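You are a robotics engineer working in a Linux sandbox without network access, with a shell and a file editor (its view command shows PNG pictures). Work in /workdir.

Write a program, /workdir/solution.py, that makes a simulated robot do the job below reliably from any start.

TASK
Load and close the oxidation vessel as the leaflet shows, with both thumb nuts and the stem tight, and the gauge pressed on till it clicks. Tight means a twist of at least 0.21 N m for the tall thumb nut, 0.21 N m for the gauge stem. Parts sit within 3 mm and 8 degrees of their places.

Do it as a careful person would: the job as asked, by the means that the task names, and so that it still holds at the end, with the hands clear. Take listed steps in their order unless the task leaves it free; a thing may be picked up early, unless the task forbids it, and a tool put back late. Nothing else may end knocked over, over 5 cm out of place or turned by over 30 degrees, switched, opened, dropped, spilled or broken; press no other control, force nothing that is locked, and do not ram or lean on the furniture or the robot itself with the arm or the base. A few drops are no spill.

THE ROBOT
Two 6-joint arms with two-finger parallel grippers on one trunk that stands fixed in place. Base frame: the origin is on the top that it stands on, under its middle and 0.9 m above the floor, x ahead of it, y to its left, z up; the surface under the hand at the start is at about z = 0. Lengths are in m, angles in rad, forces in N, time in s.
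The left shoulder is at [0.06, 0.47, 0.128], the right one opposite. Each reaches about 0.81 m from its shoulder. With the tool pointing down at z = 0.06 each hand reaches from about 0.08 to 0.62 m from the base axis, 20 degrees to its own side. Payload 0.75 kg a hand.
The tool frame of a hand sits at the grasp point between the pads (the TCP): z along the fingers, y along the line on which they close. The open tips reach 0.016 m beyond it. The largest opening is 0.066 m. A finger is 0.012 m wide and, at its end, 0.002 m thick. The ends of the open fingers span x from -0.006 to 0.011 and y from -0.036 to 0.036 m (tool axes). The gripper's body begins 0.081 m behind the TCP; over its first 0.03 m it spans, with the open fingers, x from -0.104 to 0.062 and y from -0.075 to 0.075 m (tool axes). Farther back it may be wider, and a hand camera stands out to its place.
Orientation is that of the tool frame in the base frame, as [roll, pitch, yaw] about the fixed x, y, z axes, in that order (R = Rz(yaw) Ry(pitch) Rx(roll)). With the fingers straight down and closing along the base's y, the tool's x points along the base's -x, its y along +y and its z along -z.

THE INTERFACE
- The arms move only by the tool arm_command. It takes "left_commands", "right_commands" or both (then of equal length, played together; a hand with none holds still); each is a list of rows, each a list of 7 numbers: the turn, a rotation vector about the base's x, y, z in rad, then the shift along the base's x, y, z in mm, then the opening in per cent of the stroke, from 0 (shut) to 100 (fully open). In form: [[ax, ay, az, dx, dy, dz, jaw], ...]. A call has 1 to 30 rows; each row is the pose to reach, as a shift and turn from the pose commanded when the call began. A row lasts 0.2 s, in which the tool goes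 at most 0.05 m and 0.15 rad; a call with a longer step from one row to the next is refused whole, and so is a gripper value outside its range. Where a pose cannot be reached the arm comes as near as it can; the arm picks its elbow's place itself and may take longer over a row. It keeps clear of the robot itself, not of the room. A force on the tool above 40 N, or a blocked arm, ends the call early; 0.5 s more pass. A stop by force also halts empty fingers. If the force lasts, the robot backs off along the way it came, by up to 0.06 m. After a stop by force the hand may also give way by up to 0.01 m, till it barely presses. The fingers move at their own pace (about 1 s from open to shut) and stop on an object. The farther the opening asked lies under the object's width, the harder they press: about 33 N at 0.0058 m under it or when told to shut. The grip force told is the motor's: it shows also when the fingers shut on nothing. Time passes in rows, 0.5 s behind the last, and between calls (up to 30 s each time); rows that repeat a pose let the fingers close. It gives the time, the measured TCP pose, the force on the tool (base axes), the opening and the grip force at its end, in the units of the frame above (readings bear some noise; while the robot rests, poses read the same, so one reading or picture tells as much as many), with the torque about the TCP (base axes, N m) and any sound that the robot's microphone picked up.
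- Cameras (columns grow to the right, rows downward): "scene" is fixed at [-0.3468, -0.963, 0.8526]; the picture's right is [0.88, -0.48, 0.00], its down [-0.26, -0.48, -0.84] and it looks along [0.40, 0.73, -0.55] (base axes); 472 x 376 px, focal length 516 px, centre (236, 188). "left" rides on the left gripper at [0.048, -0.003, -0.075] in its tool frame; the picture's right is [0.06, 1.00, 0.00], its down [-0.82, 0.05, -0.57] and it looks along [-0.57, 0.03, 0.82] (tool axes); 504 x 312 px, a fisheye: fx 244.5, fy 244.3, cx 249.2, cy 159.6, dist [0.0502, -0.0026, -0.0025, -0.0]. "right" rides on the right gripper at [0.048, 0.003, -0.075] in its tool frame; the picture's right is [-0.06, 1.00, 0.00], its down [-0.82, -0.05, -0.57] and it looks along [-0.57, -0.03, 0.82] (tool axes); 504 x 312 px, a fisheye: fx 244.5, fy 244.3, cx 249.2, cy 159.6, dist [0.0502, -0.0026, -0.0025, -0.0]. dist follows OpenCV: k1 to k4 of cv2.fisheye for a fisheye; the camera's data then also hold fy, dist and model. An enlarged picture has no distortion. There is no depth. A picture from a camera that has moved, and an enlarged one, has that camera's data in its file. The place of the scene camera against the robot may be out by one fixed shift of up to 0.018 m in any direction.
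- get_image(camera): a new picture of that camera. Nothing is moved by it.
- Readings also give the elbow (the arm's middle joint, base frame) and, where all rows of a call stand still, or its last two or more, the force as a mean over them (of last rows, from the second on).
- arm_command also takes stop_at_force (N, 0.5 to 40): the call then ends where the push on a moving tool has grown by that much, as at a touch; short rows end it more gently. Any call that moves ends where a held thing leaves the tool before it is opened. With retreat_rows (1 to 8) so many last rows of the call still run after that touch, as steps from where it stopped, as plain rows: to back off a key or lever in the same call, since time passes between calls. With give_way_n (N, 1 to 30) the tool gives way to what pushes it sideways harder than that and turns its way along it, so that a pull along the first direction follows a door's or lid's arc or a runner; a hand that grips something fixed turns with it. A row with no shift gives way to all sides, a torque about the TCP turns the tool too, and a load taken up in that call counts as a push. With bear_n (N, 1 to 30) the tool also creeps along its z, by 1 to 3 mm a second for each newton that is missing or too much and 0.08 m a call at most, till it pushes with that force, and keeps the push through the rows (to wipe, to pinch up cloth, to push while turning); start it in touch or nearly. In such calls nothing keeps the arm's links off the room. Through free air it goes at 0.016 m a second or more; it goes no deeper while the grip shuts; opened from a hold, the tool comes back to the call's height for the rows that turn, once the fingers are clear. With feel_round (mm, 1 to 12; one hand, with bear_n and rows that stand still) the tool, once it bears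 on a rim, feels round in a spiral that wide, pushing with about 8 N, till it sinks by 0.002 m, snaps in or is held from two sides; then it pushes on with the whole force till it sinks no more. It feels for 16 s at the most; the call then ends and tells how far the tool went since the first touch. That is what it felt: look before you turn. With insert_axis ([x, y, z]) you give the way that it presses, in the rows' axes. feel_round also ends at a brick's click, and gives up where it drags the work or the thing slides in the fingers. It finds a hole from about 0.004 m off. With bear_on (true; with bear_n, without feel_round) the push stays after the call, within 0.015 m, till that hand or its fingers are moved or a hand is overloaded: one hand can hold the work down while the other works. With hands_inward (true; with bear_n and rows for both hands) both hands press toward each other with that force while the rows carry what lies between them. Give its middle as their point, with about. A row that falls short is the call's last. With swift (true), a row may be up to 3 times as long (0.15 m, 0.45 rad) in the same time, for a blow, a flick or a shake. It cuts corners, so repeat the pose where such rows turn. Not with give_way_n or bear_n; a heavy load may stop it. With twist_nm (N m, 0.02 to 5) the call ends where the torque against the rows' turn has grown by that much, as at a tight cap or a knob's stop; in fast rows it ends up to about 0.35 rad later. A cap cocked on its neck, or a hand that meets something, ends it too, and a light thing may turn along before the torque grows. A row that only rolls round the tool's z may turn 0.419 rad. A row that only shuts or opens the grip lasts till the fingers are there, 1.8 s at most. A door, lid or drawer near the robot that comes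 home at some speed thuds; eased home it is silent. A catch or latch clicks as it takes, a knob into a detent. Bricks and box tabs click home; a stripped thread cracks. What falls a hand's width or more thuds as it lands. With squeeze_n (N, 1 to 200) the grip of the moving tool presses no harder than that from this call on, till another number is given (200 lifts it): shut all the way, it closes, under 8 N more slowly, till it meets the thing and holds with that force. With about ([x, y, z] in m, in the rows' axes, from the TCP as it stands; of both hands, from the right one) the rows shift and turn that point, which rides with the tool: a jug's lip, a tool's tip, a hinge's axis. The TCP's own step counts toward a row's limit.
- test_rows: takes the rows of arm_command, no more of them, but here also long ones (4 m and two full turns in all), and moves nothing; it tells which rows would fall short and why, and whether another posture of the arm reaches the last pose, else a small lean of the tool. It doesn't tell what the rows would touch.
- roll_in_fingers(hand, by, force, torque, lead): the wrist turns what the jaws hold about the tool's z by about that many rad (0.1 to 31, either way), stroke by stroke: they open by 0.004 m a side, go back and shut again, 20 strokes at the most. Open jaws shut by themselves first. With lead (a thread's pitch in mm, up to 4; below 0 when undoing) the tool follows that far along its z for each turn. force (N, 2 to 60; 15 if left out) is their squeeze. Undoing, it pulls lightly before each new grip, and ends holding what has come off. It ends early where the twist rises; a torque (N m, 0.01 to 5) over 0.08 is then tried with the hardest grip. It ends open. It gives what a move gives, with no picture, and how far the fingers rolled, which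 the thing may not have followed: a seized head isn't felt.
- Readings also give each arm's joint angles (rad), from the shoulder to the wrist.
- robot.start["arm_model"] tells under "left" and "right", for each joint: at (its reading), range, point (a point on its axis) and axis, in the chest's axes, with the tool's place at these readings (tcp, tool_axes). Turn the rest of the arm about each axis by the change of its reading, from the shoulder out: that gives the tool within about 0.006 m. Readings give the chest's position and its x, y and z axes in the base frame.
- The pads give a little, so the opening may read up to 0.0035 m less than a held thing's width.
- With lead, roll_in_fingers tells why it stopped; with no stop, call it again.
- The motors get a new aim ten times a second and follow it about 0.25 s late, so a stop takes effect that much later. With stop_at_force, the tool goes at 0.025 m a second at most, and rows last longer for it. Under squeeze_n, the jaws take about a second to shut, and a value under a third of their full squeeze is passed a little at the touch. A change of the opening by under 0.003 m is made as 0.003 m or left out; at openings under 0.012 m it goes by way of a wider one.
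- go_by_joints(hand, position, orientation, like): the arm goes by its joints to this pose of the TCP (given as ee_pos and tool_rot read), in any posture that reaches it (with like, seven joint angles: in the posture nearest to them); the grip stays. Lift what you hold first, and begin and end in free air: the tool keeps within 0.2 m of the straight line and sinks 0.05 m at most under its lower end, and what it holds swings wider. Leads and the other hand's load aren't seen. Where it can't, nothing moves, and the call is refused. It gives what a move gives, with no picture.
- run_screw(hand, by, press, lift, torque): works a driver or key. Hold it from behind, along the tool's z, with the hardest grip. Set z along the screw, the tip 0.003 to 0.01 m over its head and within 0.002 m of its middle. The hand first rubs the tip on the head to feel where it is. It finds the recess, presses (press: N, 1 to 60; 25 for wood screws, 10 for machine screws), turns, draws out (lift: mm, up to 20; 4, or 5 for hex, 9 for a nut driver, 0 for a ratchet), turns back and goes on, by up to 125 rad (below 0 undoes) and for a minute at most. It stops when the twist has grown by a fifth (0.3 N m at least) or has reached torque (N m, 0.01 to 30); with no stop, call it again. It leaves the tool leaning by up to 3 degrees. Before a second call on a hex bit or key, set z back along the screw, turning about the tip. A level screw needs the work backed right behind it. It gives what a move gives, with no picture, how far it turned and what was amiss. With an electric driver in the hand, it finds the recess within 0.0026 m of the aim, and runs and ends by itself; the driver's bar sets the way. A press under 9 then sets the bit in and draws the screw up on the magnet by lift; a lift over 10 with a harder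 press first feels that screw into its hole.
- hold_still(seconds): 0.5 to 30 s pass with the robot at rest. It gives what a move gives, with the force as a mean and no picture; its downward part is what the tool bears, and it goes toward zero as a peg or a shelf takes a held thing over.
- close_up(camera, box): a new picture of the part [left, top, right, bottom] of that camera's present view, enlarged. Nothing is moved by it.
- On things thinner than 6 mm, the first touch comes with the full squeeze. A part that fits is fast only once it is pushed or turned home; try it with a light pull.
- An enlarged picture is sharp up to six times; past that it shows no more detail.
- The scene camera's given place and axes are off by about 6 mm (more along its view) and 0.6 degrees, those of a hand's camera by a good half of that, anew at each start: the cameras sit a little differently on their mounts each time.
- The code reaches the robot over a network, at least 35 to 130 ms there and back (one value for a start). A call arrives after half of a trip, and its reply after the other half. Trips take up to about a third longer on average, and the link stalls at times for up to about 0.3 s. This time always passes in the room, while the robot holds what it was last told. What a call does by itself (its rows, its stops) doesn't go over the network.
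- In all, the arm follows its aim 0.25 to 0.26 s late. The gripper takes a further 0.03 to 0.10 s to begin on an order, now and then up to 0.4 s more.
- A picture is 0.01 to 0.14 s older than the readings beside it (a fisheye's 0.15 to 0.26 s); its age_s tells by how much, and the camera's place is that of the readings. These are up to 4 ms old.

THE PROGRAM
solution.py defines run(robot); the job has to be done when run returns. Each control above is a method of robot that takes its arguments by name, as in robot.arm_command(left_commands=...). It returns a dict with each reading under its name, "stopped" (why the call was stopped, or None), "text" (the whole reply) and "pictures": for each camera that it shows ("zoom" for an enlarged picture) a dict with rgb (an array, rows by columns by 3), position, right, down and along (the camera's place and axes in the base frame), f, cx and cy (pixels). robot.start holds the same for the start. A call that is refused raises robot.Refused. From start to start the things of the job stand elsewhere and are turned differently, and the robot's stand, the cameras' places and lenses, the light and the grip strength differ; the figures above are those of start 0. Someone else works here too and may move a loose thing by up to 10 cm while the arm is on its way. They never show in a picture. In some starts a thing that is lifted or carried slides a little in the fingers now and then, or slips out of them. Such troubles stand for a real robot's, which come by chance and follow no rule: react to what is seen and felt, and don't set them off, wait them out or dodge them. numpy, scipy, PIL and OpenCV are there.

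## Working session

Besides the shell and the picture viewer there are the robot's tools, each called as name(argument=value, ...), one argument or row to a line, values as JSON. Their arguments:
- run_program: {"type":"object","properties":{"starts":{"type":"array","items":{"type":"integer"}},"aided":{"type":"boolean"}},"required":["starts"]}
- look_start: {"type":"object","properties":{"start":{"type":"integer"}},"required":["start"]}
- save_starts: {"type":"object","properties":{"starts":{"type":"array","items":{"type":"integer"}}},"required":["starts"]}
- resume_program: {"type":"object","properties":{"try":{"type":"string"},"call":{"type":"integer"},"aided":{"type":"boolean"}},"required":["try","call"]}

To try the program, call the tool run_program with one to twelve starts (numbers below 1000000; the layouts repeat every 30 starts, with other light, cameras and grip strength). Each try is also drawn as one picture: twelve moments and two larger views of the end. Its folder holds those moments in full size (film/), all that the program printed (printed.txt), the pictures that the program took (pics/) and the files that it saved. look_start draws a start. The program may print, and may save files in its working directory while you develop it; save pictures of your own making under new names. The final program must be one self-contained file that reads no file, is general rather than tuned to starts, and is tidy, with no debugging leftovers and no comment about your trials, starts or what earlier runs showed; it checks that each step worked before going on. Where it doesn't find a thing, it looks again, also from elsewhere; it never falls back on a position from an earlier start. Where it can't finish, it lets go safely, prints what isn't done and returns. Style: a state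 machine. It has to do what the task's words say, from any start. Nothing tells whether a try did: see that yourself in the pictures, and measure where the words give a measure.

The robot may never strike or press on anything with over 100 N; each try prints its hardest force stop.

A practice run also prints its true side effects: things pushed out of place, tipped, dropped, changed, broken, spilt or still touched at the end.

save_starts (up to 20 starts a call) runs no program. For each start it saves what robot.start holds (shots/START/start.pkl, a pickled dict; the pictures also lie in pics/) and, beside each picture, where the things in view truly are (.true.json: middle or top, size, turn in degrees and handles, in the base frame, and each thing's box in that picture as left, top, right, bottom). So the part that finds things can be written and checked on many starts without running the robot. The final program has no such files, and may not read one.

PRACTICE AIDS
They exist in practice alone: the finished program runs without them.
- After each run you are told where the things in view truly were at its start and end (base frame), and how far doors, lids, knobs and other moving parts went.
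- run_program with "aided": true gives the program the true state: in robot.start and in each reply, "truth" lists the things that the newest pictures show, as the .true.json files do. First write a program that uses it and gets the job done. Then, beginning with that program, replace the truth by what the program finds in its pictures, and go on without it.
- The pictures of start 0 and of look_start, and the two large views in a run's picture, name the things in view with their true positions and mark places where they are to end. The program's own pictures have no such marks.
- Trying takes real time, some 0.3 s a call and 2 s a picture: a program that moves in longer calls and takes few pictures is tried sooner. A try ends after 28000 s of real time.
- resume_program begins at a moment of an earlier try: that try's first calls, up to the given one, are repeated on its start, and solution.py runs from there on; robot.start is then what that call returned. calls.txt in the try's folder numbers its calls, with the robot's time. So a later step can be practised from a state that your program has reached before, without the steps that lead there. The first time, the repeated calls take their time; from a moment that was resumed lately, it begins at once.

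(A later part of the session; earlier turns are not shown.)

```bash
cd /workdir; cat src/00_head.py src/10_shape.py src/20_vision.py
```

```text
"""Loads and closes the oxidation vessel.

The hand cameras find every part by fitting its known shape to the edges in a
picture. The arms are calibrated against the finger tips and the bolted-down
vessel. A state machine then takes the parts one by one, in the leaflet's
order, through find, grasp, place and check.

Lengths are in metres, except in the shape tables, which are in millimetres.
"""
import collections
import functools
import itertools

import cv2
import numpy as np
from scipy.optimize import least_squares
from scipy.spatial.transform import Rotation

MM = 0.001
UP = np.array([0.0, 0.0, 1.0])


# ---------------------------------------------------------------- geometry

def turn(vector):
    """Rotation matrix of a rotation vector."""
    return cv2.Rodrigues(np.asarray(vector, float))[0]


def turn_vector(matrix):
    return Rotation.from_matrix(matrix).as_rotvec()


def unit(v):
    return v / (np.linalg.norm(v, axis=-1, keepdims=True) + 1e-12)


def wrap(angle, period=2 * np.pi):
    return (angle + period / 2) % period - period / 2


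def swing(a, b):
    """Shortest rotation that takes direction a to direction b."""
    axis = np.cross(a, b)
    return turn(unit(axis) * np.arctan2(np.linalg.norm(axis), a @ b))


class Pose:
    """A place p and an orientation R."""

    def __init__(self, p=(0, 0, 0), R=None):
        self.p = np.array(p, float)
        self.R = np.eye(3) if R is None else np.array(R, float)

    def __matmul__(self, other):
        return Pose(self.at(other.p), self.R @ other.R)

    def at(self, points):
        """Points of this frame, in the outer frame."""
        return np.asarray(points) @ self.R.T + self.p

    def local(self, points):
        """Points of the outer frame, in this frame."""
        return (np.asarray(points) - self.p) @ self.R

    def inverse(self):
        return Pose(-self.p @ self.R, self.R.T)

    def moved(self, shift, spin=(0, 0, 0), about=None):
        """This pose turned about a point (its own by default), then shifted."""
        about = self.p if about is None else about
        S = turn(spin)
        return Pose(about + S @ (self.p - about) + shift, S @ self.R)

    def up(self, height):
        return Pose(self.p + height * UP, self.R)

    @property
    def axis(self):
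        return self.R[:, 2]

    @property
    def yaw(self):
        return np.arctan2(self.R[1, 0] - self.R[0, 1], self.R[0, 0] + self.R[1, 1])

    @property
    def lean(self):
        return np.arccos(np.clip(self.R[2, 2], -1, 1))


def upright(p, yaw=0.0):
    return Pose(p, turn(yaw * UP))


def hand_turn(yaw, tilt=0.0, roll=0.0):
    """Fingers down, camera facing the heading yaw; a positive tilt raises the camera."""
    return turn(yaw * UP) @ np.diag([-1.0, 1.0, -1.0]) @ turn([0, tilt, 0]) @ turn([roll, 0, 0])


# ------------------------------------------------------------------ shapes

PLAIN, WARM, BLUE, BLACK, WHITE, DULL, SHINY, CLEAR = range(8)
WARMTH = np.array([0, 1, -1, 0, 0, 0, 0])
DARKNESS = np.array([0, 0, 0, 1, 0, 0, 0])
# For each colour, against the table's: the least brightness and warmth, and the most.
LOOKS = np.array([[[0.45, -0.07], [3, 0.07]], [[0, 0.15], [3, 1]], [[0.2, -1], [0.88, -0.02]],
                  [[0, -0.07], [0.38, 0.07]], [[0.9, -0.02], [3, 0.05]], [[0.42, -0.04], [0.74, 0.04]],
                  [[0.72, -0.07], [3, 0.05]]])


def body(colour, *profile, at=(0, 0), edges=True):
    """A solid of revolution: its outline as radius, height, radius, height, ..."""
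    return colour, np.reshape(profile, (-1, 2)) * MM, np.array(at) * MM, edges


class Shape:
    """A part made of solids of revolution whose axes run along its z."""

    def __init__(self, *bodies):
        self.bodies = bodies
        faces, rims, sides, drums = [], [], [], []
        for colour, outline, (x, y), edges in bodies:
            for (r0, z0), (r1, z1) in zip(outline, outline[1:]):
                faces.append((x, y, r0, z0, r1, z1 + 1e-6 * (z0 == z1), colour))
                if r0 == r1 and z1 > z0:
                    drums.append((x, y, r0, z0, z1 + 1.5 * MM * (z1 - z0 > 4 * MM)))
                    if edges and z1 - z0 > 3 * MM:
                        sides.append((x, y, r0, z0, z1))
            rims += [(x, y, r, z) for r, z in outline if edges and r > 0]
        self.faces = np.array([face for face in faces if face[-1] != CLEAR])
        self.drums = np.array(drums)
        self.rims = np.array(sorted(set(rims))).reshape(-1, 4)
        self.sides = np.array(sides).reshape(-1, 5)
        x, y, r0, z0, r1, z1, _ = np.array(faces).T
        self.height = max(z0.max(), z1.max())
        self.radius = (np.hypot(x, y) + np.maximum(r0, r1)).max()
        self.middle = np.array([0, 0, self.height / 2])
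        self.size = np.hypot(self.radius, self.height / 2)

    def plus(self, other, pose):
        """This part with another one fixed to it, upright at the given pose."""
        return Shape(*self.bodies, *[(colour, outline + [0, pose.p[2]], pose.at([*at, 0])[:2], edges)
                                     for colour, outline, at, edges in other.bodies])

    def distance(self, points):
        """How far each point lies outside the part."""
        x, y, r, z0, z1 = self.drums.T
        px, py, pz = points.T[:, :, None]
        out, over = np.hypot(px - x, py - y) - r, np.maximum(z0 - pz, pz - z1)
        return (np.hypot(np.maximum(out, 0), np.maximum(over, 0)) + np.minimum(np.maximum(out, over), 0)).min(1)

    def skin(self):
        """A few points all over the part."""
        a = np.linspace(0, 2 * np.pi, 10, endpoint=False)
        return np.vstack([np.c_[x + r * np.cos(a), y + r * np.sin(a), np.full(10, z)]
                          for x, y, r, z0, z1 in self.drums for z in (z0, z1)])

    def edges(self, eye, step):
        """Points on the rims and outlines as seen from eye, and their directions."""
        points, along = [], []
        for x, y, r, z in self.rims:
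            count = max(10, int(2 * np.pi * r / step))
            a = 2 * np.pi * (np.arange(count) + 0.5) / count
            points.append(np.c_[x + r * np.cos(a), y + r * np.sin(a), np.full(count, z)])
            along.append(np.c_[-np.sin(a), np.cos(a), np.zeros(count)])
        for x, y, r, z0, z1 in self.sides:
            away = np.hypot(eye[0] - x, eye[1] - y)
            if away > 1.05 * r:
                count = max(3, int((z1 - z0) / step))
                z = z0 + (z1 - z0) * (np.arange(count) + 0.5) / count
                for side in (1, -1):
                    a = np.arctan2(eye[1] - y, eye[0] - x) + side * np.arccos(r / away)
                    points.append(np.c_[np.full(count, x + r * np.cos(a)),
                                        np.full(count, y + r * np.sin(a)), z])
                    along.append(np.tile(UP, (count, 1)))
        return np.vstack(points), np.vstack(along)

    def cast(self, eye, rays):
        """How far each ray from eye runs till it meets the part, and the colour there."""
        x, y, r0, z0, r1, z1, colour = self.faces.T
        slope = (r1 - r0) / (z1 - z0)
        dx, dy, dz = rays.T[:, :, None]
        ex, ey, er, dr = eye[0] - x, eye[1] - y, r0 + slope * (eye[2] - z0), slope * dz
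        a = dx * dx + dy * dy - dr * dr
        b = ex * dx + ey * dy - er * dr
        square = (er * dx - ex * dr) ** 2 + (er * dy - ey * dr) ** 2 - (ex * dy - ey * dx) ** 2
        root = np.sqrt(np.maximum(square, 0))
        depth = np.full(a.shape, np.inf)
        for t in ((-b - root) / a, (-b + root) / a):
            share = (eye[2] + t * dz - z0) / (z1 - z0)
            depth = np.where((square > 0) & (t > 0) & (share >= 0) & (share <= 1) & (t < depth), t, depth)
        nearest = depth.min(1)
        return nearest, np.where(np.isfinite(nearest), colour[depth.argmin(1)], PLAIN).astype(int)


def washer(colour, inner, outer, thick, at=(0, 0)):
    return body(colour, inner, 0, outer, 0, outer, thick, inner, thick, inner, 0, at=at)


def ears(bottom, top):
    """The tapered arms from the middle out to the studs; they only hide what is behind them."""
    return [body(PLAIN, 0, bottom, r, bottom, r, top, 0, top, at=(side * x, 0), edges=False)
            for side in (1, -1) for x, r in ((38, 13), (50, 10.5))]


STUD = 62
VESSEL = Shape(
    body(PLAIN, 51.8, 0, 51.8, 7.2, 30, 7.2, 30, 80),
    body(PLAIN, 30, 80, 30.9, 80, 30.9, 87.9, 24.9, 87.9, 23.7, 86.7, 23.7, 20, 0, 20),
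    *[body(PLAIN, 0, 78, 11.8, 78, 11.8, 87.9, 3.8, 87.9, 3.8, 110, 0, 110, at=(x, 0)) for x in (STUD, -STUD)],
    *[body(PLAIN, 4.1, 7.2, 4.1, 9.4, 0, 9.4, at=at) for at in itertools.product((30.5, -30.5), repeat=2)],
    *ears(81, 87))
LINER = Shape(body(BLUE, 23.1, 71.7, 23.1, 77.4), body(CLEAR, 23, 0, 23, 84, 20.5, 84))
COIL = Shape(body(WARM, 16.3, 1, 18.8, 1, 18.8, 73, 16.3, 73, 16.3, 1))
COVER = Shape(body(WHITE, 0, 0, 20, 0, 20, 3.2, edges=False),
              body(WHITE, 0, 3.2, 23, 3.2, 23, 8, 22, 9, 7.5, 9, 7.5, 15.5, 6, 17, 0, 17))
SPRING = Shape(body(DULL, 8.9, 1.5, 10.6, 1.5, 10.6, 14.5, 8.9, 14.5, 8.9, 1.5))
RING = Shape(washer(BLACK, 23.8, 29.5, 3))
HEAD = Shape(body(PLAIN, 0, 0, 31, 0, 31, 8, 28, 8, 28, 38, 26, 40, 4.7, 40, 4.7, 49.3, 4, 50, 0, 50),
             *[washer(PLAIN, 4.72, 12, 8, at=(x, 0)) for x in (STUD, -STUD)], *ears(0, 7.5))
WASHER = Shape(washer(SHINY, 4.8, 10, 2))
NUT = Shape(body(WARM, 4.2, 20, 4.2, 1, 5.4, 0, 7.8, 0, 7.8, 26.2),
            body(BLACK, 7.8, 26.2, 13.9, 26.2, 13.9, 38.6, 12.5, 40, 0, 40))
GASKET = Shape(washer(WARM, 5.4, 12, 2))
STEM = Shape(body(DULL, 0, 0, 13.8, 0, 13.8, 16, 6, 16, 6, 44),
             body(WARM, 6, 44, 9.25, 44, 9.25, 60, 8.3, 61, 5.5, 61, 4.1, 59.5, 4.1, 49))
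GAUGE = Shape(body(WARM, 0, 0, 3.1, 0, 3.7, 0.6, 3.7, 10.9, 8.6, 10.9, 8.6, 18.2),
              body(PLAIN, 8.6, 18.2, 24.2, 18.2, 26, 20, 26, 37, 24.5, 38.5),
              body(WHITE, 24.5, 38.5, 0, 38.5), body(BLACK, 1.85, 38.5, 1.85, 39, 0, 39))
# ------------------------------------------------------------------ vision

BORDER = 56


class View:
    """An undistorted picture, the camera's pose, and where the fingers hide it."""

    def __init__(self, picture, camera, fingers=()):
        self.rgb, self.camera, self.f = picture["rgb"], camera, picture["f"]
        self.centre = np.array([picture["cx"], picture["cy"]]) - 0.5
        rgb = cv2.GaussianBlur(self.rgb.astype(np.float32), (0, 0), 0.8)
        tone = np.sqrt(rgb * 255 + 400)
        warmth = 200 * (rgb[..., 0] - rgb[..., 2]) / (rgb[..., 0] + rgb[..., 2] + 40)
        self.layers = np.dstack([tone, warmth])
        self.free = np.zeros(rgb.shape[:2], np.uint8)
        self.free[7:-7, 7:-7] = 1
        self.slopes = {}
        for corners in fingers:
            self.hide(corners)

    def hide(self, corners):
        """Leaves out of account what the solid with these corners covers."""
        hull = cv2.convexHull(np.round(self.pixel(corners)).astype(np.int32))
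        cv2.fillConvexPoly(self.free, hull, 0)
        cv2.polylines(self.free, [hull], True, 0, 7)
        self.slopes = {}

    def paint(self):
        """Brightness and warmth of each pixel, against the table's."""
        some = self.rgb[self.free > 0][::20].astype(np.float32)
        ranked = some[np.argsort(some.sum(1))]
        rgb = self.rgb / (np.median(ranked[int(0.45 * len(some)):int(0.85 * len(some))], 0) + 1)
        return np.dstack([rgb.mean(2), (rgb[..., 0] - rgb[..., 2]) / (rgb[..., 0] + rgb[..., 2] + 0.2)])

    def pixel(self, points):
        v = self.camera.local(points)
        return self.centre + self.f * v[..., :2] / np.maximum(v[..., 2:], 0.005)

    def ray(self, pixels):
        a = (np.asarray(pixels, float) - self.centre) / self.f
        return unit(np.concatenate([a, np.ones(a.shape[:-1] + (1,))], -1) @ self.camera.R.T)

    def on_level(self, pixels, height):
        ray = self.ray(pixels)
        return self.camera.p + ray * (height - self.camera.p[2]) / ray[..., 2:]

    def sees(self, pixels):
        i = np.clip(np.round(pixels), 0, np.array(self.free.shape[::-1]) - 1).astype(int)
        return self.free[i[..., 1], i[..., 0]] > 0

    def sample(self, pixels):
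        grid = np.asarray(pixels, np.float32)
        return cv2.remap(self.layers, grid[..., 0], grid[..., 1], cv2.INTER_LINEAR,
                         borderMode=cv2.BORDER_REPLICATE)

    def edge_maps(self, shrink):
        if shrink not in self.slopes:
            small = cv2.resize(self.layers, None, fx=1 / shrink, fy=1 / shrink, interpolation=cv2.INTER_AREA)
            free = cv2.resize(self.free, small.shape[1::-1], interpolation=cv2.INTER_NEAREST)
            maps = cv2.GaussianBlur(edge_maps(small) * free[..., None], (0, 0), 1.0)
            self.slopes[shrink] = cv2.copyMakeBorder(maps, *[BORDER] * 4, cv2.BORDER_CONSTANT)
        return self.slopes[shrink]


def edge_maps(layers):
    """Six maps: edge direction (as a double angle), rise of warmth, rise of brightness."""
    gx, gy = (cv2.Sobel(layers, cv2.CV_32F, *order) / 8 for order in ((1, 0), (0, 1)))
    xx, xy, yy = ((a[..., :3] * b[..., :3]).mean(2) for a, b in ((gx, gx), (gx, gy), (gy, gy)))
    plain = 1 / (xx + yy + 3.0 ** 2)
    warm = 1 / np.sqrt(gx[..., 3] ** 2 + gy[..., 3] ** 2 + 8.0 ** 2)
    lx, ly = gx[..., :3].mean(2), gy[..., :3].mean(2)
    light = 1 / np.sqrt(lx ** 2 + ly ** 2 + 10.0 ** 2)
    return np.dstack([(xx - yy) * plain, 2 * xy * plain, gx[..., 3] * warm, gy[..., 3] * warm,
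                      lx * light, ly * light])


class Outline:
    """The edges that a shape should show in a view, with the colour step across each."""

    def __init__(self, view, shape, pose, others=(), spacing=4.0, margin=0):
        eye = view.camera.p
        grain = np.linalg.norm(pose.at(shape.middle) - eye) / view.f
        local, along = shape.edges(pose.local(eye), spacing * grain)
        points = pose.at(local)
        pixels = view.pixel(points)
        along = unit(view.pixel(pose.at(local + 1e-4 * along)) - pixels)
        normal = np.c_[along[:, 1], -along[:, 0]]
        keep = (abs(pixels - 252) < 252 + margin).all(1) if margin else view.sees(pixels)
        local, points, pixels, normal = local[keep], points[keep], pixels[keep], normal[keep]
        rays = view.ray(np.vstack([pixels + 0.8 * normal, pixels - 0.8 * normal]))
        depth, colour = shape.cast(pose.local(eye), rays @ pose.R)
        for other, place in others:
            nearer, its = other.cast(place.local(eye), rays @ place.R)
            depth, colour = np.minimum(depth, nearer), np.where(nearer < depth, its, colour)
        depth, colour = depth.reshape(2, -1), colour.reshape(2, -1)
        keep = depth.max(0) > np.linalg.norm(points - eye, axis=1) - 0.4 * MM - 1.5 * grain
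        self.local, self.pixels, self.normal = local[keep], pixels[keep], normal[keep]
        self.warm = np.sign(WARMTH[colour[0]] - WARMTH[colour[1]])[keep]
        self.light = (DARKNESS[colour[1]] - DARKNESS[colour[0]])[keep] * (self.warm == 0)
        self.weight = np.where((self.warm != 0) | (self.light != 0), 2.0, 1.0)

    def weights(self):
        """What each point wants to see in the six edge maps."""
        nx, ny = self.normal.T
        return np.c_[nx * nx - ny * ny, 2 * nx * ny, 2 * self.warm[:, None] * self.normal,
                     1.5 * self.light[:, None] * self.normal].astype(np.float32)

    def best_shift(self, view, reach):
        """The shift in the picture, of up to reach pixels, that lays most points on edges."""
        shrink = 2 if reach < 70 else 3
        w = int(reach / shrink) + 1
        maps = view.edge_maps(shrink)
        skip = 1 + len(self.pixels) // 160
        total = np.zeros((2 * w + 1, 2 * w + 1), np.float32)
        corners = np.floor((self.pixels[::skip] + 0.5) / shrink).astype(int) + BORDER - w
        for (x, y), wants in zip(corners, self.weights()[::skip]):
            total += maps[y:y + 2 * w + 1, x:x + 2 * w + 1] @ wants
        y, x = np.unravel_index(total.argmax(), total.shape)
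        return (np.array([x, y]) - w) * shrink, total.max() / self.weight[::skip].sum()


def nearest_edges(view, pixels, normal, warm, light, reach):
    """For each point, how far along its normal the likeliest edge lies, and how clear it is."""
    steps = np.arange(-reach - 1, reach + 1.01, 0.5)
    line = pixels[:, None] + normal[:, None] * steps[:, None]
    aside = 1.3 * np.c_[-normal[:, 1], normal[:, 0]][:, None]
    values = sum(view.sample(line + k * aside) for k in (-1, 0, 1)) / 3
    rise, steps = values[:, 2:] - values[:, :-2], steps[1:-1]
    plain = np.linalg.norm(rise[..., :3], axis=2) / np.sqrt(3)
    signed = np.maximum(0.7 * warm[:, None] * rise[..., 3] + 0.6 * light[:, None] * rise[..., :3].mean(2), 0)
    strength = np.where(((warm != 0) | (light != 0))[:, None], signed + 0.1 * plain, plain)
    peak = np.zeros_like(strength)
    inner = strength[:, 1:-1]
    peak[:, 1:-1] = inner * ((inner >= strength[:, :-2]) & (inner > strength[:, 2:]))
    best = (peak / (peak + 8) * np.exp(-0.5 * (steps / (0.6 * reach)) ** 2)).argmax(1).clip(1, len(steps) - 2)
    rows = np.arange(len(pixels))
    a, b, c = (strength[rows, best + k] for k in (-1, 0, 1))
    offset = steps[best] + 0.5 * np.clip(0.5 * (a - c) / (a - 2 * b + c - 1e-9), -1, 1)
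    return offset, np.clip((peak[rows, best] - 1.2) / 4, 0, 1)


class Fit:
    """A shape's pose in a view. quality is the share of its edges that were found."""

    def __init__(self, pose, quality=0.0, count=0, cost=0.0):
        self.pose, self.quality, self.count, self.cost = pose, quality, count, cost


def refine(view, shape, pose, guess, stiffness, others, reaches):
    """Moves a pose onto the nearest edges; stiffness ties it to the guess."""
    pivot = guess.at(shape.middle)
    for reach in reaches:
        seen = Outline(view, shape, pose, others)
        if len(seen.pixels) < 12:
            return Fit(guess)
        offset, clear = nearest_edges(view, seen.pixels, seen.normal, seen.warm, seen.light, reach)
        target = seen.pixels + seen.normal * offset[:, None]
        for _ in range(3):
            points, middle = pose.at(seen.local), pose.at(shape.middle)
            v = view.camera.local(points)
            miss = ((view.pixel(points) - target) * seen.normal).sum(1)
            pull = np.c_[seen.normal, -(seen.normal * v[:, :2]).sum(1) / v[:, 2]] * (view.f / v[:, 2:])
            pull = pull @ view.camera.R.T
            J = np.c_[pull, np.cross(points - middle, pull)]
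            w = 0.15 * clear * seen.weight / (1 + (miss / max(0.5, reach / 4)) ** 2)
            off = np.r_[middle - pivot, turn_vector(pose.R @ guess.R.T)]
            step = -np.linalg.solve(J.T @ (J * w[:, None]) + stiffness, J.T @ (w * miss) + stiffness @ off)
            pose = pose.moved(step[:3], step[3:], middle)
    found = clear * np.exp(-0.5 * (miss / (0.6 + view.f / 3000)) ** 2)
    return Fit(pose, found @ seen.weight / seen.weight.sum(), len(found), off @ stiffness @ off)


def spread(shift, spin, axes=np.eye(3)):
    """Stiffness of a guess that is good to so many metres and radians along the given axes."""
    out = np.zeros((6, 6))
    out[:3, :3] = axes @ np.diag(np.broadcast_to(shift, 3) ** -2.0) @ axes.T
    out[3:, 3:] = axes @ np.diag(np.broadcast_to(spin, 3) ** -2.0) @ axes.T
    return out


def fit(view, shape, guesses, stiffness, others=(), tries=4):
    """The pose near one of the guesses at which the shape best matches the view."""
    starts = []
    loose = np.linalg.inv(stiffness)[:3, :3]
    for guess in guesses:
        sight = guess.at(shape.middle) - view.camera.p
        distance, way = np.linalg.norm(sight), unit(sight)
        across = np.eye(3) - np.outer(way, way)
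        reach = 2.5 * np.sqrt(np.linalg.eigvalsh(across @ loose @ across)[-1]) * view.f / distance
        deep = 1 / np.sqrt(way @ stiffness[:3, :3] @ way)
        notch = 2.5 * distance ** 2 / (view.f * shape.size)
        notches = min(4, int(2.2 * deep / notch))
        for k in range(-notches, notches + 1):
            pose = guess.moved(way * k * max(notch, 0.5 * deep))
            seen = Outline(view, shape, pose, others, 6.0)
            if len(seen.pixels) >= 10:
                shift, score = seen.best_shift(view, np.clip(reach, 4, 150))
                middle = pose.at(shape.middle)
                ray = view.ray(view.pixel(middle) + shift)
                length = (ray @ stiffness[:3, :3] @ (middle - view.camera.p)) / (ray @ stiffness[:3, :3] @ ray)
                starts.append((score, pose.moved(view.camera.p + ray * length - middle), guess))
    starts.sort(key=lambda s: -s[0])
    fits = [refine(view, shape, pose, guess, stiffness, others, (6, 4, 3, 2, 2))
            for _, pose, guess in starts[:tries]]
    return max(fits, key=lambda f: f.quality - 0.002 * f.cost, default=Fit(guesses[0]))


def likeness(view, shape, pose, others=()):
    """How well the picture's colours suit the shape's, from 0 to 1."""
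    outline = view.pixel(pose.at(shape.skin()))
    pixels = np.stack(np.meshgrid(*np.linspace(outline.min(0), outline.max(0), 36).T), -1).reshape(-1, 2)
    pixels = pixels[view.sees(pixels)]
    rays, eye = view.ray(pixels), view.camera.p
    depth, colour = shape.cast(pose.local(eye), rays @ pose.R)
    for other, place in others:
        depth[other.cast(place.local(eye), rays @ place.R)[0] < depth] = np.inf
    seen, colour = view.paint[tuple(pixels[depth < np.inf].round().astype(int).T[::-1])], colour[depth < np.inf]
    suits = 1.0
    for one in np.flatnonzero(np.bincount(colour) > max(6, 0.06 * len(colour))):
        middle = np.median(seen[colour == one], 0)
        off = (middle - np.clip(middle, *LOOKS[one])) / [0.1, 0.04]
        suits /= 1 + off @ off
    return suits
```

```bash
cd /workdir; cat src/30_arm.py src/40_room.py src/45_parts.py
```

```text
# --------------------------------------------------------------------- arm

TOOL = np.array([[0.0, 0, 1], [0, 1, 0], [-1, 0, 0]])
LOWEST = np.array([-2.9, 0.22, 0.38, -1.9, 0.3, -2.88])
HIGHEST = np.array([2.9, 2.6, 2.75, 1.9, 2.13, 2.88])
PLAY = np.array([6, 11, 6, 3.5, 3.5, 8]) * 0.001
TIP = np.array([0, 0, 15.5]) * MM


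class Linkage:
    """Kinematics: heading, shoulder, elbow, forearm roll, wrist pitch, wrist roll."""

    def __init__(self, model, chest):
        points = np.array(model["point"])
        self.shoulder = points[1] + chest
        self.upper = np.linalg.norm(points[3] - points[1])
        self.fore = np.linalg.norm(points[5] - points[3])
        self.hand = np.linalg.norm(model["tcp"] - points[5])

    def elbow(self, q):
        return self.shoulder + self.upper * turn(q[0] * UP) @ [np.cos(q[1]), 0, np.sin(q[1])]

    def pose(self, q):
        R = turn(q[0] * UP) @ turn([0, q[2] - q[1], 0])
        wrist = self.elbow(q) + self.fore * R[:, 0]
        R = R @ turn([q[3], 0, 0]) @ turn([0, q[4], 0]) @ turn([q[5], 0, 0]) @ TOOL
        return Pose(wrist + self.hand * R[:, 2], R)

    def joints(self, pose):
        w = pose.p - self.hand * pose.axis - self.shoulder
        a, b = self.upper, self.fore
        bend = np.arccos(np.clip((w @ w - a * a - b * b) / (2 * a * b), -1, 1))
        heading = np.arctan2(w[1], w[0])
        lift = np.arctan2(w[2], np.hypot(w[0], w[1])) + np.arctan2(b * np.sin(bend), a + b * np.cos(bend))
        M = (turn(heading * UP) @ turn([0, bend - lift, 0])).T @ pose.R @ TOOL.T
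        return np.array([heading, lift, bend, np.arctan2(M[1, 0], -M[2, 0]),
                         np.arccos(np.clip(M[0, 0], -1, 1)), np.arctan2(M[0, 1], M[0, 2])])


def finger_points(opening, levels):
    """Corners of both fingers' cross-sections at the given z of the tool frame."""
    back = (15.5 * MM - np.array(levels) * MM)[:, None]
    section = np.array([[8.6, 0], [3.8, 0], [-1.1, 0], [-1.1, 2.1], [3.8, 2.1], [8.6, 2.1]]) * MM
    growth = np.array([[0.2, 0.1], [0, 0.1], [-0.36, 0.1], [-0.3, 0.42], [0, 0.42], [0.2, 0.42]])
    x, y = (section + back[..., None] * growth).reshape(-1, 2).T
    z = np.repeat(np.array(levels) * MM, len(section))
    return [np.c_[x, side * (y + opening / 2), z] for side in (1, -1)]


def box_points(xs, ys, zs):
    sides = [np.linspace(a, b, 2 + int((b - a) / 22)) * MM for a, b in (xs, ys, zs)]
    return np.array(list(itertools.product(*sides)))


HAND_BODY = np.vstack([box_points((-21, 21), (-75, 75), (-100, -80)), box_points((-30, 28), (-75, 75), (-112, -106)),
                       box_points((40, 64), (-14, 14), (-95, -68)), box_points((-104, -40), (-26, 26), (-150, -98)),
                       box_points((-35, 35), (-35, 35), (-230, -120))])


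def told_camera(picture):
    axes = np.array([picture["right"], picture["down"], picture["along"]]).T
    return Pose(picture["position"], Rotation.from_matrix(axes).as_matrix())


class Trouble(Exception):
    """A step cannot go on as planned."""


class Arm:
    """One arm with its gripper and camera. All poses are true ones, as far as calibrated."""

    def __init__(self, robot, side):
        self.robot, self.side, self.sign = robot, side, 1 if side == "left" else -1
        self.links = Linkage(robot.start["arm_model"][side], robot.start["chest position"])
        self.clicked = False
        self.read(robot.start)
        self.lens = {key: robot.start["pictures"][side][key] for key in ("f", "cx", "cy", "dist")}
        self.mount = self.told_mount = Pose(np.array([47.9, -2.85 * self.sign, -74.3]) * MM, Rotation.from_euler(
            "xyz", [-0.6125, 0.0007, np.pi / 2 - 0.06 * self.sign]).as_matrix())
        self.errors = np.zeros(9)
        self.aim, self.slack = self.q, np.zeros(6)
        self.jaw = 100.0

    def read(self, reply):
        self.reply = reply
        turned = Rotation.from_euler("xyz", reply[self.side + "_tool_rot"]).as_matrix()
        self.q = self.links.joints(Pose(reply[self.side + "_ee_pos"], turned))
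        self.opening = reply[self.side + "_grip_width"]
        self.clicked |= any(sound in (reply.get("heard") or "") for sound in ("snap", "click"))
        return reply

    @property
    def pose(self):
        return self.links.pose(self.q + self.errors[:6])

    @property
    def aimed(self):
        """Where the tool would be if nothing held it back."""
        return self.links.pose(self.aim + self.errors[:6])

    def camera(self, q, errors):
        """The camera's pose, given the errors of the joint readings and of its mount's angles."""
        return self.links.pose(q + errors[:6]) @ self.mount.moved(0, errors[6:])

    def joints(self, pose):
        return self.links.joints(pose) - self.errors[:6]

    def reaches(self, pose, spare=0.0):
        q = self.joints(pose)
        return bool(np.all((q > LOWEST + spare) & (q < HIGHEST - spare)))

    def nearest(self, pose):
        """The pose itself, or one next to it that the joints allow. Where it is too far, the hand leans."""
        hinge = unit(np.cross(pose.p - self.links.shoulder, UP))
        for lean in np.arange(0, 0.9, 0.01):
            q = self.joints(pose.moved(0, lean * hinge))
            if q[2] > LOWEST[2] and q[4] < HIGHEST[4]:
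                break
        return self.links.pose(np.clip(q, LOWEST - 0.04, HIGHEST + 0.04) + self.errors[:6])

    def path(self, start, goal, step, spin, straight=True):
        """Poses from start to goal, along a straight line or as if the joints moved evenly."""
        a, b = self.links.joints(start), self.links.joints(goal)
        marks = [self.links.pose(q) for q in np.linspace(a, b, 5)]
        count = 1 + int(4 * max(max(np.linalg.norm(y.p - x.p) / step, np.linalg.norm(turn_vector(y.R @ x.R.T)) / spin)
                                for x, y in zip(marks, marks[1:])))
        shares = np.arange(1, count + 1) / count
        poses = [self.links.pose(a + (b - a) * t) for t in shares]
        if not straight:
            return poses
        spun = turn_vector(goal.R @ start.R.T)
        steady = np.linalg.norm(spun) < 0.2 and abs(b[5] - a[5]) < 3
        return [Pose(start.p + (goal.p - start.p) * t, turn(spun * t) @ start.R if steady else pose.R)
                for t, pose in zip(shares, poses)]

    def order(self, q):
        """What the motors must be told for the joints to rest at q, against weight and friction."""
        forearm = np.cos(q[2] - q[1])
        return q + PLAY * self.slack + [0, 0.024 * np.cos(q[1]) + 0.006 * forearm, -0.01 * forearm, 0, 0, 0]

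    def send(self, orders, **options):
        """Sends joint orders as rows, the first being the one in force; False if the robot stopped early."""
        here, *poses = map(self.links.pose, orders)
        rows = [[*turn_vector(pose.R @ here.R.T).tolist(), *((pose.p - here.p) / MM).tolist(), self.jaw]
                for pose in poses]
        self.read(self.robot.arm_command(**{self.side + "_commands": rows}, **options))
        if self.reply["stopped"]:
            self.aim = self.q
        return not self.reply["stopped"]

    def follow(self, poses, trust=1.0, rest=0, **options):
        """Runs through the poses; False if the robot stopped early.

        trust is the share of the final miss that later moves make up for: none where the tool may touch.
        """
        orders = [self.order(self.aim)]
        for q in map(self.joints, poses):
            self.slack, self.aim = np.clip(self.slack + (q - self.aim) / 0.003, -1, 1), q
            a, b = self.links.pose(orders[-1]), self.links.pose(self.order(q))
            parts = 1 + int(max(np.linalg.norm(b.p - a.p) / 0.047, np.linalg.norm(turn_vector(b.R @ a.R.T)) / 0.138))
            orders += list(np.linspace(orders[-1], self.order(q), parts + 1)[1:])
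        orders += orders[-1:] * rest
        if not all(self.send(orders[first:first + 31], **options) for first in range(0, len(orders) - 1, 30)):
            return False
        self.aim = self.aim + trust * (self.q - self.aim)
        return True

    def move(self, goal, speed=0.15, **options):
        return self.follow(self.path(self.aimed, goal, 0.2 * speed, 0.125), **options)

    def lead_in(self, goal):
        """The last poses before a goal. Coming the same way each time, the joints stick the same way."""
        back = 0.012 * UP + 0.007 * unit(np.cross(UP, goal.p - self.links.shoulder))
        return [self.nearest(goal.moved(back * share)) for share in (1, 1, 0.93, 0.8, 0.62, 0.42, 0.23, 0.08)] + [goal]

    def approach(self, goal, within, tries=4, point=(0, 0, 0)):
        """Backs off a little and comes down on the goal, till a point of the tool is right over its place."""
        poses = self.lead_in(goal)
        for k in range(tries):
            self.follow(self.path(self.aimed, poses[0], 0.01, 0.1)[:-1] + poses, 1 / (1 + k), rest=1)
            miss = goal.at(point) - self.pose.at(point)
            log("   approach", miss * 1000)
            if np.linalg.norm(miss * [1, 1, 0.12]) < within * (1 + 0.15 * k):
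                break

    def push(self, shift, speed=0.04, rest=1, **options):
        """Moves on from where the tool aims, expecting a touch."""
        return self.move(self.aimed.moved(shift), speed, trust=0, rest=rest, **options)

    def back_off(self, distance, way=None):
        """Draws the hand back along its fingers, or along the given way."""
        tool = self.pose
        self.aim = self.q
        self.move(self.nearest(tool.moved(distance * (-tool.axis if way is None else way))), 0.08, rest=1)

    def spin(self, angle, step=0.4, **options):
        """Rolls the wrist; gives how far it has turned."""
        start, axis = self.q[5], self.links.pose(self.order(self.aim)).axis
        rows = [[*(axis * part).tolist(), 0, 0, 0, self.jaw] for part in np.linspace(0, angle, 2 + int(abs(angle) / step))]
        self.read(self.robot.arm_command(**{self.side + "_commands": rows[1:]}, **options))
        self.aim, self.slack[5] = np.r_[self.aim[:5], self.q[5]], np.sign(angle)
        return self.q[5] - start

    @property
    def twist(self):
        """The torque with which the fingers turn a thing, the wrist's own friction included."""
        return -self.pose.axis @ self.reply[self.side + "_moment"]

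    def bear(self, force, rows):
        """Presses straight down with a force."""
        self.send([self.aim] * (1 + rows), bear_n=force, insert_axis=[0, 0, -1])
        self.aim = self.q

    def open_to(self, width, **options):
        self.jaw = float(np.clip((width + 0.7 * MM) / (0.68 * MM), 0, 100)) if width > 0 else 0.0
        self.send([self.aim] * 2, **options)

    def snap(self, box):
        """An enlarged picture, with the joint readings and the opening that go with it."""
        picture = self.robot.close_up(camera=self.side, box=[int(edge) for edge in box])["pictures"]["zoom"]
        self.q = self.links.joints(told_camera(picture) @ self.told_mount.inverse())
        return picture, self.q, self.opening

    def view(self, shot):
        picture, q, opening = shot
        tool = self.links.pose(q + self.errors[:6])
        fingers = [tool.at(points) for points in finger_points(opening - 1 * MM, (16, -45))]
        return View(picture, self.camera(q, self.errors), fingers)

    def box_round(self, points, margin):
        """The square of the camera's picture that holds the points."""
        v = self.camera(self.q, self.errors).local(points)
        aside = np.hypot(v[:, 0], v[:, 1]) + 1e-9
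        angle = np.arctan2(aside, v[:, 2])
        bent = self.lens["f"] * angle * (1 + self.lens["dist"][0] * angle ** 2)
        pixels = np.clip([self.lens["cx"], self.lens["cy"]] + v[:, :2] * (bent / aside)[:, None], 0, [504, 312])
        half = np.clip(np.ptp(pixels, axis=0).max() / 2 + self.lens["f"] * margin / np.linalg.norm(v, axis=1).min(),
                       42, 130)
        x, y = np.clip((pixels.min(0) + pixels.max(0)) / 2, half, np.array([504, 312]) - half)
        return x - half, y - half, x + half, y + half

    def look(self, points, margin=0.008):
        return self.view(self.snap(self.box_round(points, margin)))

    def find_camera(self, shots):
        """Sets the camera's place on the hand by the outline of the finger tips, which all shots share."""
        picture, _, opening = shots[0]
        picture = dict(picture, rgb=np.percentile([shot[0]["rgb"] for shot in shots], 75, axis=0))
        corners = np.array([[8.6, 0, 15.5], [-1.1, 0, 15.5], [-12.4, 3.05, -15.8], [8.6, 2.06, 15.5], [15, 15.3, -15.8]])
        corners = corners * MM + [0, opening / 2, 0]
        points, along = [], []
        for side in ([1, 1, 1], [1, -1, 1]):
            for a, b, count, first, last in ((0, 1, 8, 0.15, 0.85), (1, 2, 14, 0.06, 0.7), (3, 4, 14, 0.06, 0.45)):
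                way = corners[b] - corners[a]
                points += [(corners[a] + way * t) * side for t in np.linspace(first, last, count)]
                along += [way * side] * count
        points, along, view, shift = np.array(points), np.array(along), View(picture, self.mount), np.zeros(3)
        for reach in (40, 25, 12, 6, 3, 3):
            pixels = view.pixel(points - shift)
            way = unit(view.pixel(points - shift + 0.01 * along) - pixels)
            normal = np.c_[way[:, 1], -way[:, 0]]
            inside = np.repeat(pixels.reshape(2, -1, 2).mean(1), len(pixels) // 2, 0)
            normal *= np.sign(((pixels - inside) * normal).sum(1))[:, None]
            offset, clear = nearest_edges(view, pixels, normal, np.zeros(len(pixels)), np.ones(len(pixels)), reach)
            found = pixels + normal * offset[:, None]
            best = least_squares(lambda s: ((view.pixel(points - s * MM) - found) * normal).sum(1) * clear,
                                 shift / MM, loss="cauchy", f_scale=reach / 4)
            shift = best.x * MM
        if np.mean((abs(best.fun) < 1.5) & (clear > 0.5)) < 0.6:
            raise Trouble("the %s camera does not show the finger tips" % self.side)
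        self.mount = self.mount.moved(shift)
# -------------------------------------------------------------------- room

TRUNK = Shape(body(PLAIN, 0, 0, 55, 0, 55, 100, 0, 100),
              *[body(PLAIN, 0, z, 32, z, 32, z + 60, 0, z + 60, at=(30 - 0.3 * z, 0)) for z in range(100, 600, 60)])
ARM_BASE = Shape(body(PLAIN, 0, 0, 102, 0, 102, 10, 72, 10, 72, 80, 55, 80, 55, 165, 0, 165))
BOARD_TOP = 0.008
TALLEST_PART = 0.084
TALLEST = 0.275
SIGHT = 0.36


class Thing:
    """A shape and where it is believed to be."""

    def __init__(self, name, shape, pose=None, seated=False):
        self.name, self.shape, self.pose, self.seated = name, shape, pose, seated

    @property
    def middle(self):
        return self.pose.at(self.shape.middle)

    @property
    def skin(self):
        return self.pose.at(self.shape.skin())


class Board(Thing):
    """A flat board. Its shape is what stands on it: posts given as place, radius and height."""

    def __init__(self, name, length, width, *posts):
        super().__init__(name, Shape(*[body(CLEAR, 0, 0, r, 0, r, z, 0, z, at=(x, 0)) for x, r, z in posts]))
        self.half = np.array([length, width, 0]) * MM / 2

    def outside(self, points):
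        return (abs(self.pose.local(points)) - self.half)[:, :2].max(1)


class Room:
    """What the arms must keep clear of, and the search for poses and ways that do."""

    def __init__(self, arms):
        self.boards = [Board("rib board", 190, 76, (-60, 7, 14), (10, 7, 14), (60, 7, 14)),
                       Board("peg board", 220, 60, (-90, 3.5, 21), (-38, 3.5, 21), (12, 7, 14), (72, 12.5, 21))]
        self.things = [Thing("trunk", TRUNK, Pose()), *self.boards]
        self.things += [Thing("arm base", ARM_BASE, Pose(arm.links.shoulder * [1, 1, 0])) for arm in arms]
        self.leaflet = None

    def beside_boards(self, points):
        return np.min([np.ones(len(points))] + [board.outside(points) for board in self.boards if board.pose], 0)

    def floor(self, points):
        """The height of the table or the board under each point."""
        return BOARD_TOP * (self.beside_boards(points) < 0.002)

    def distance(self, points, ignore=()):
        """How far each point is from all that stands on the table."""
        if self.leaflet is None:
            return points[:, 2] - TALLEST
        ahead, aside, _ = self.leaflet.local(points).T
        gap = np.max([ahead - 0.008, abs(aside) - 0.225, points[:, 2] - TALLEST], 0)
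        for thing in self.things:
            if thing.pose and thing not in ignore:
                near = np.linalg.norm(points - thing.middle, axis=1) < thing.shape.size + 0.08
                if near.any():
                    gap[near] = np.minimum(gap[near], thing.shape.distance(thing.pose.local(points[near])))
        return gap

    def clearance(self, arm, pose, opening, load=None, ignore=(), floor=None):
        """The narrowest gap round the arm. Its larger parts are given more room, its fingers may go low."""
        forearm = np.linspace(arm.links.elbow(arm.links.joints(pose)), pose.p - arm.links.hand * pose.axis, 8)
        fine = np.vstack(finger_points(opening, (15.5, 9, 2, -6, -16, -28, -42, -60)) + ([] if load is None else [load]))
        spare = np.r_[np.zeros(len(fine)), np.full(len(HAND_BODY), 0.006), np.full(len(forearm), 0.05)]
        points = np.vstack([pose.at(np.vstack([fine, HAND_BODY])), forearm])
        height = points[:, 2] - (self.floor(points) if floor is None else floor)
        height[:len(fine)] = 3 * height[:len(fine)] + 0.006
        return (np.minimum(self.distance(points, ignore), height) - spare).min()

    def way(self, arm, start, goal, load=None, ignore=()):
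        """The legs of a clear way from start to goal. Away from both it leads over any part, wherever that may be."""
        ends = [(end.p, self.clearance(arm, end, arm.opening, load, ignore) - 0.002) for end in (start, goal)]

        def clear(pose, margin):
            away = min(np.linalg.norm((pose.p - end)[:2]) for end, _ in ends) > 0.05
            return (self.clearance(arm, pose, arm.opening, load, ignore, TALLEST_PART if away else None)
                    > min(margin, *[gap + 10 * margin * np.linalg.norm(pose.p - end) for end, gap in ends]))

        ways = [[(start, goal, straight)] for straight in (True, False)]
        for height, pull in itertools.product(np.arange(0.08, 0.44, 0.035), (0, 0.04, 0.1)):
            a, b = (arm.nearest(end.moved(max(height - end.p[2], 0) * UP
                                          + pull * unit((arm.links.shoulder - end.p) * [1, 1, 0])))
                    for end in (start, goal))
            ways.append([(start, a, True), (a, b, False), (b, goal, True)])
        for margin, legs in itertools.product((0.015, 0.005, 0.0), ways):
            poses = [pose for a, b, straight in legs for pose in arm.path(a, b, 0.02, 0.25, straight)]
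            if all(arm.reaches(pose, -0.07) for pose in poses) and all(clear(pose, margin) for pose in poses):
                log("way", margin, len(legs), legs[0][1].p[2]) if margin < 0.01 else None
                return [(a, b, straight) for a, b, straight in legs
                        if len(legs) == 1 or not straight or np.linalg.norm(b.p - a.p) > 1e-4]
        raise Trouble("there is no clear way for the %s arm" % arm.side)

    def go(self, arm, goal, load=None, ignore=(), speed=0.2, exact=False):
        last = arm.lead_in(goal) if exact else [goal]
        poses = [pose for a, b, straight in self.way(arm, arm.aimed, last[0], load, ignore)
                 for pose in arm.path(a, b, 0.2 * speed, 0.13, straight)]
        if not arm.follow(poses + last[1:], rest=1):
            raise Trouble("the %s arm was stopped: %s" % (arm.side, arm.reply["stopped"]))

    def outlooks(self, arm, point, distance):
        """Free poses from which the camera sees the point, each with the slant of that view."""
        sight = np.array([-np.sin(SIGHT), 0, np.cos(SIGHT)])
        for yaw, tilt, roll in itertools.product(np.arange(12) * np.pi / 6, (-0.6, -0.3, 0, 0.2, 0.4, 0.6, 0.85),
                                                 (0, -0.35, 0.35)):
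            R = hand_turn(yaw, tilt, roll)
            pose = Pose(point - R @ (arm.mount.p + distance * sight), R)
            if arm.reaches(pose, 0.08) and self.clearance(arm, pose, 0.066, floor=TALLEST_PART) > 0.02:
                yield pose, np.arccos(-(R @ sight)[2])

    def look_down(self, arm, point, distances):
        """Takes the camera to where it sees the point from above."""
        choices = [(slant + 0.1 * abs(arm.joints(pose) - arm.q).max() + 0.2 * k, pose)
                   for k, distance in enumerate(distances) for pose, slant in self.outlooks(arm, point, distance)]
        if not choices:
            raise Trouble("the %s camera cannot get over [%.2f, %.2f]" % (arm.side, *point[:2]))
        self.go(arm, min(choices, key=lambda choice: choice[0])[1])

    def park(self, arm):
        self.go(arm, Pose(arm.links.shoulder * [1, 1, 0] + [0.24, 0, 0.33], hand_turn(0, -0.2)))
# ------------------------------------------------------------------- parts

def resting(shape, lean, level, headings, span=2 * np.pi):
    """Poses of a shape that leans so far, with its middle so many millimetres over the origin."""
    return [Pose(level * MM * UP - R @ shape.middle, R)
            for R in (turn(span * k / headings * UP) @ turn([0, lean, 0]) for k in range(headings))]


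class Kind:
    """A kind of part, and how it is found, held and seated. Lengths are given in millimetres.

    sure: the least score at which a search counts it as found.
    grips: a width to span, its height on the part, and how far behind the finger tips it is held.
    The first grip is the one to seat it with. ends: a grip along its axis, for when it lies in a tight place.
    squeeze: in newtons. room: how much wider the fingers open.
    wall: a ring is held by its wall, so far from its middle.
    seat: the height of its bottom on its base. entry: the height at which it first meets it.
    over: it is carried to so far above its entry.
    drop: it is let go so far above its seat. thread: it is screwed down by so much, in so many turns.
    touch: a grip that only sets the finger tips on its top. forces: what they then press with, in newtons.
    ribs: the places along its board where it may lie.
    lying: its lean and the height of its middle when it lies on its side.
    """

    def __init__(self, shape, sure, grips, squeeze, seat, entry, over=12, ends=(), room=16, wall=0, drop=0,
                 thread=0, turns=0, touch=None, forces=(), ribs=(), lying=None):
        self.shape, self.sure, self.grips, self.ends, self.squeeze = shape, sure, grips, ends, squeeze
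        self.ribs, self.turns, self.touch, self.forces = np.array(ribs) * MM, turns, touch, forces
        self.seat, self.entry, self.hover, self.room, self.wall, self.drop, self.thread = (
            np.array([seat, entry, entry - seat + over, room, wall, drop, thread]) * MM)
        self.standing = resting(shape, 0, shape.middle[2] / MM + 16 * bool(ribs), 8 if shape is HEAD else 1, np.pi)
        self.lying = resting(shape, *lying, 14) if lying else []
        self.fallen = self.lying + [self.standing[0].up(-depth * MM) for depth in (8, 16) if ribs]


# The most distinct come first: what has been found is left out of the search for the rest.
KINDS = {
    "coil": Kind(COIL, 0.42, [(37.6, 71, 4)], 6, seat=3, entry=84, drop=15, lying=(np.pi / 2, 19)),
    "ring": Kind(RING, 0.42, [(5.7, 2, 1.5)], 12, seat=-13, entry=9,
                 over=20, room=12, wall=26.6, drop=22, touch=(51, 3, 0), forces=[5], ribs=[-60]),
    "cover": Kind(COVER, 0.42, [(15, 14, 3)], 12, seat=80.8, entry=84),
    "gauge": Kind(GAUGE, 0.38, [(52, 29, 6)], 200, seat=50, entry=61,
                  touch=(0, 38.5, 0), forces=[16, 23, 30], lying=(0.72, 15)),
    "head": Kind(HEAD, 0.3, [(56, 26, 10)], 200, seat=92, entry=110, over=20),
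    "nut": Kind(NUT, 0.3, [(27.8, 34, 4)], 200, seat=102, entry=110, thread=7.3, turns=5.85,
                ends=[(40, 20, 3)], lying=(1.47, 14)),
    "stem": Kind(STEM, 0.3, [(27.6, 10, 4), (18.5, 54, 4)], 200, seat=42, entry=50, thread=6, turns=4,
                 ends=[(16, 8, -7)], lying=(1.66, 12)),
    "washer": Kind(WASHER, 0.45, [(20, 1, 3.5), (20, 1, 2.3)], 20, seat=100, entry=110, drop=3.5, ribs=[10, 60]),
    "gasket": Kind(GASKET, 0.27, [(24, 1, 3.5), (24, 1, 2.3)], 20, seat=40, entry=50, drop=3.5, ribs=[12]),
    "spring": Kind(SPRING, 0.3, [(22.4, 9, 4)], 6, seat=9, entry=17, lying=(np.pi / 2, 11)),
    "liner": Kind(LINER, 0.22, [(46, 78, 6)], 12, seat=20, entry=88, lying=(np.pi / 2, 23)),
}


class Hold(Pose):
    """The tool's pose in a part's frame.

    What is to be spun is held on the wrist's axis, all else mid-pad. Tilted finger tips press with their lower corner.
    """

    def __init__(self, kind, grip, yaw, tilt, firm=False):
        self.grip, self.tilt = grip, tilt
        self.width, level, deep = np.array(grip) * MM
        self.centre, self.opening, wall = level * UP, min(self.width + kind.room, 0.066), kind.wall
        R = hand_turn(yaw, 0, tilt) if grip in kind.ends else hand_turn(yaw, tilt)
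        pad = 1 * MM if kind.thread and not tilt and not firm else 3.5 * MM
        if grip == kind.touch:
            self.opening, wall, pad = self.width, 0, pad - 4.8 * MM * np.sign(tilt)
        super().__init__(self.centre - R @ [pad, wall, 15.5 * MM - deep], R)


class Part(Thing):
    """A loose part. It goes on its base, so many millimetres along the line of the studs."""

    def __init__(self, name, base, aside=0):
        super().__init__(name, KINDS[name].shape)
        self.kind, self.base, self.aside = KINDS[name], base, aside * MM
        self.last_seen = None
        self.rib_heading = None
        self.in_hand = None
        self.turns_left = 0.0
        self.passes_left = 2 if self.kind.thread else int(name == "gauge")
        self.failures = self.rests = 0

    def on_rib(self, pose):
        return self.rib_heading is not None and bool(0.012 < pose.p[2] < 0.024)

    def seat(self, base=None, height=0.0):
        """Its place on its base, which may be given another pose than the believed one."""
        base = base or (self.base.pose if self.base.seated else self.base.seat())
        return base @ Pose([self.aside, 0, self.kind.seat + height])
```

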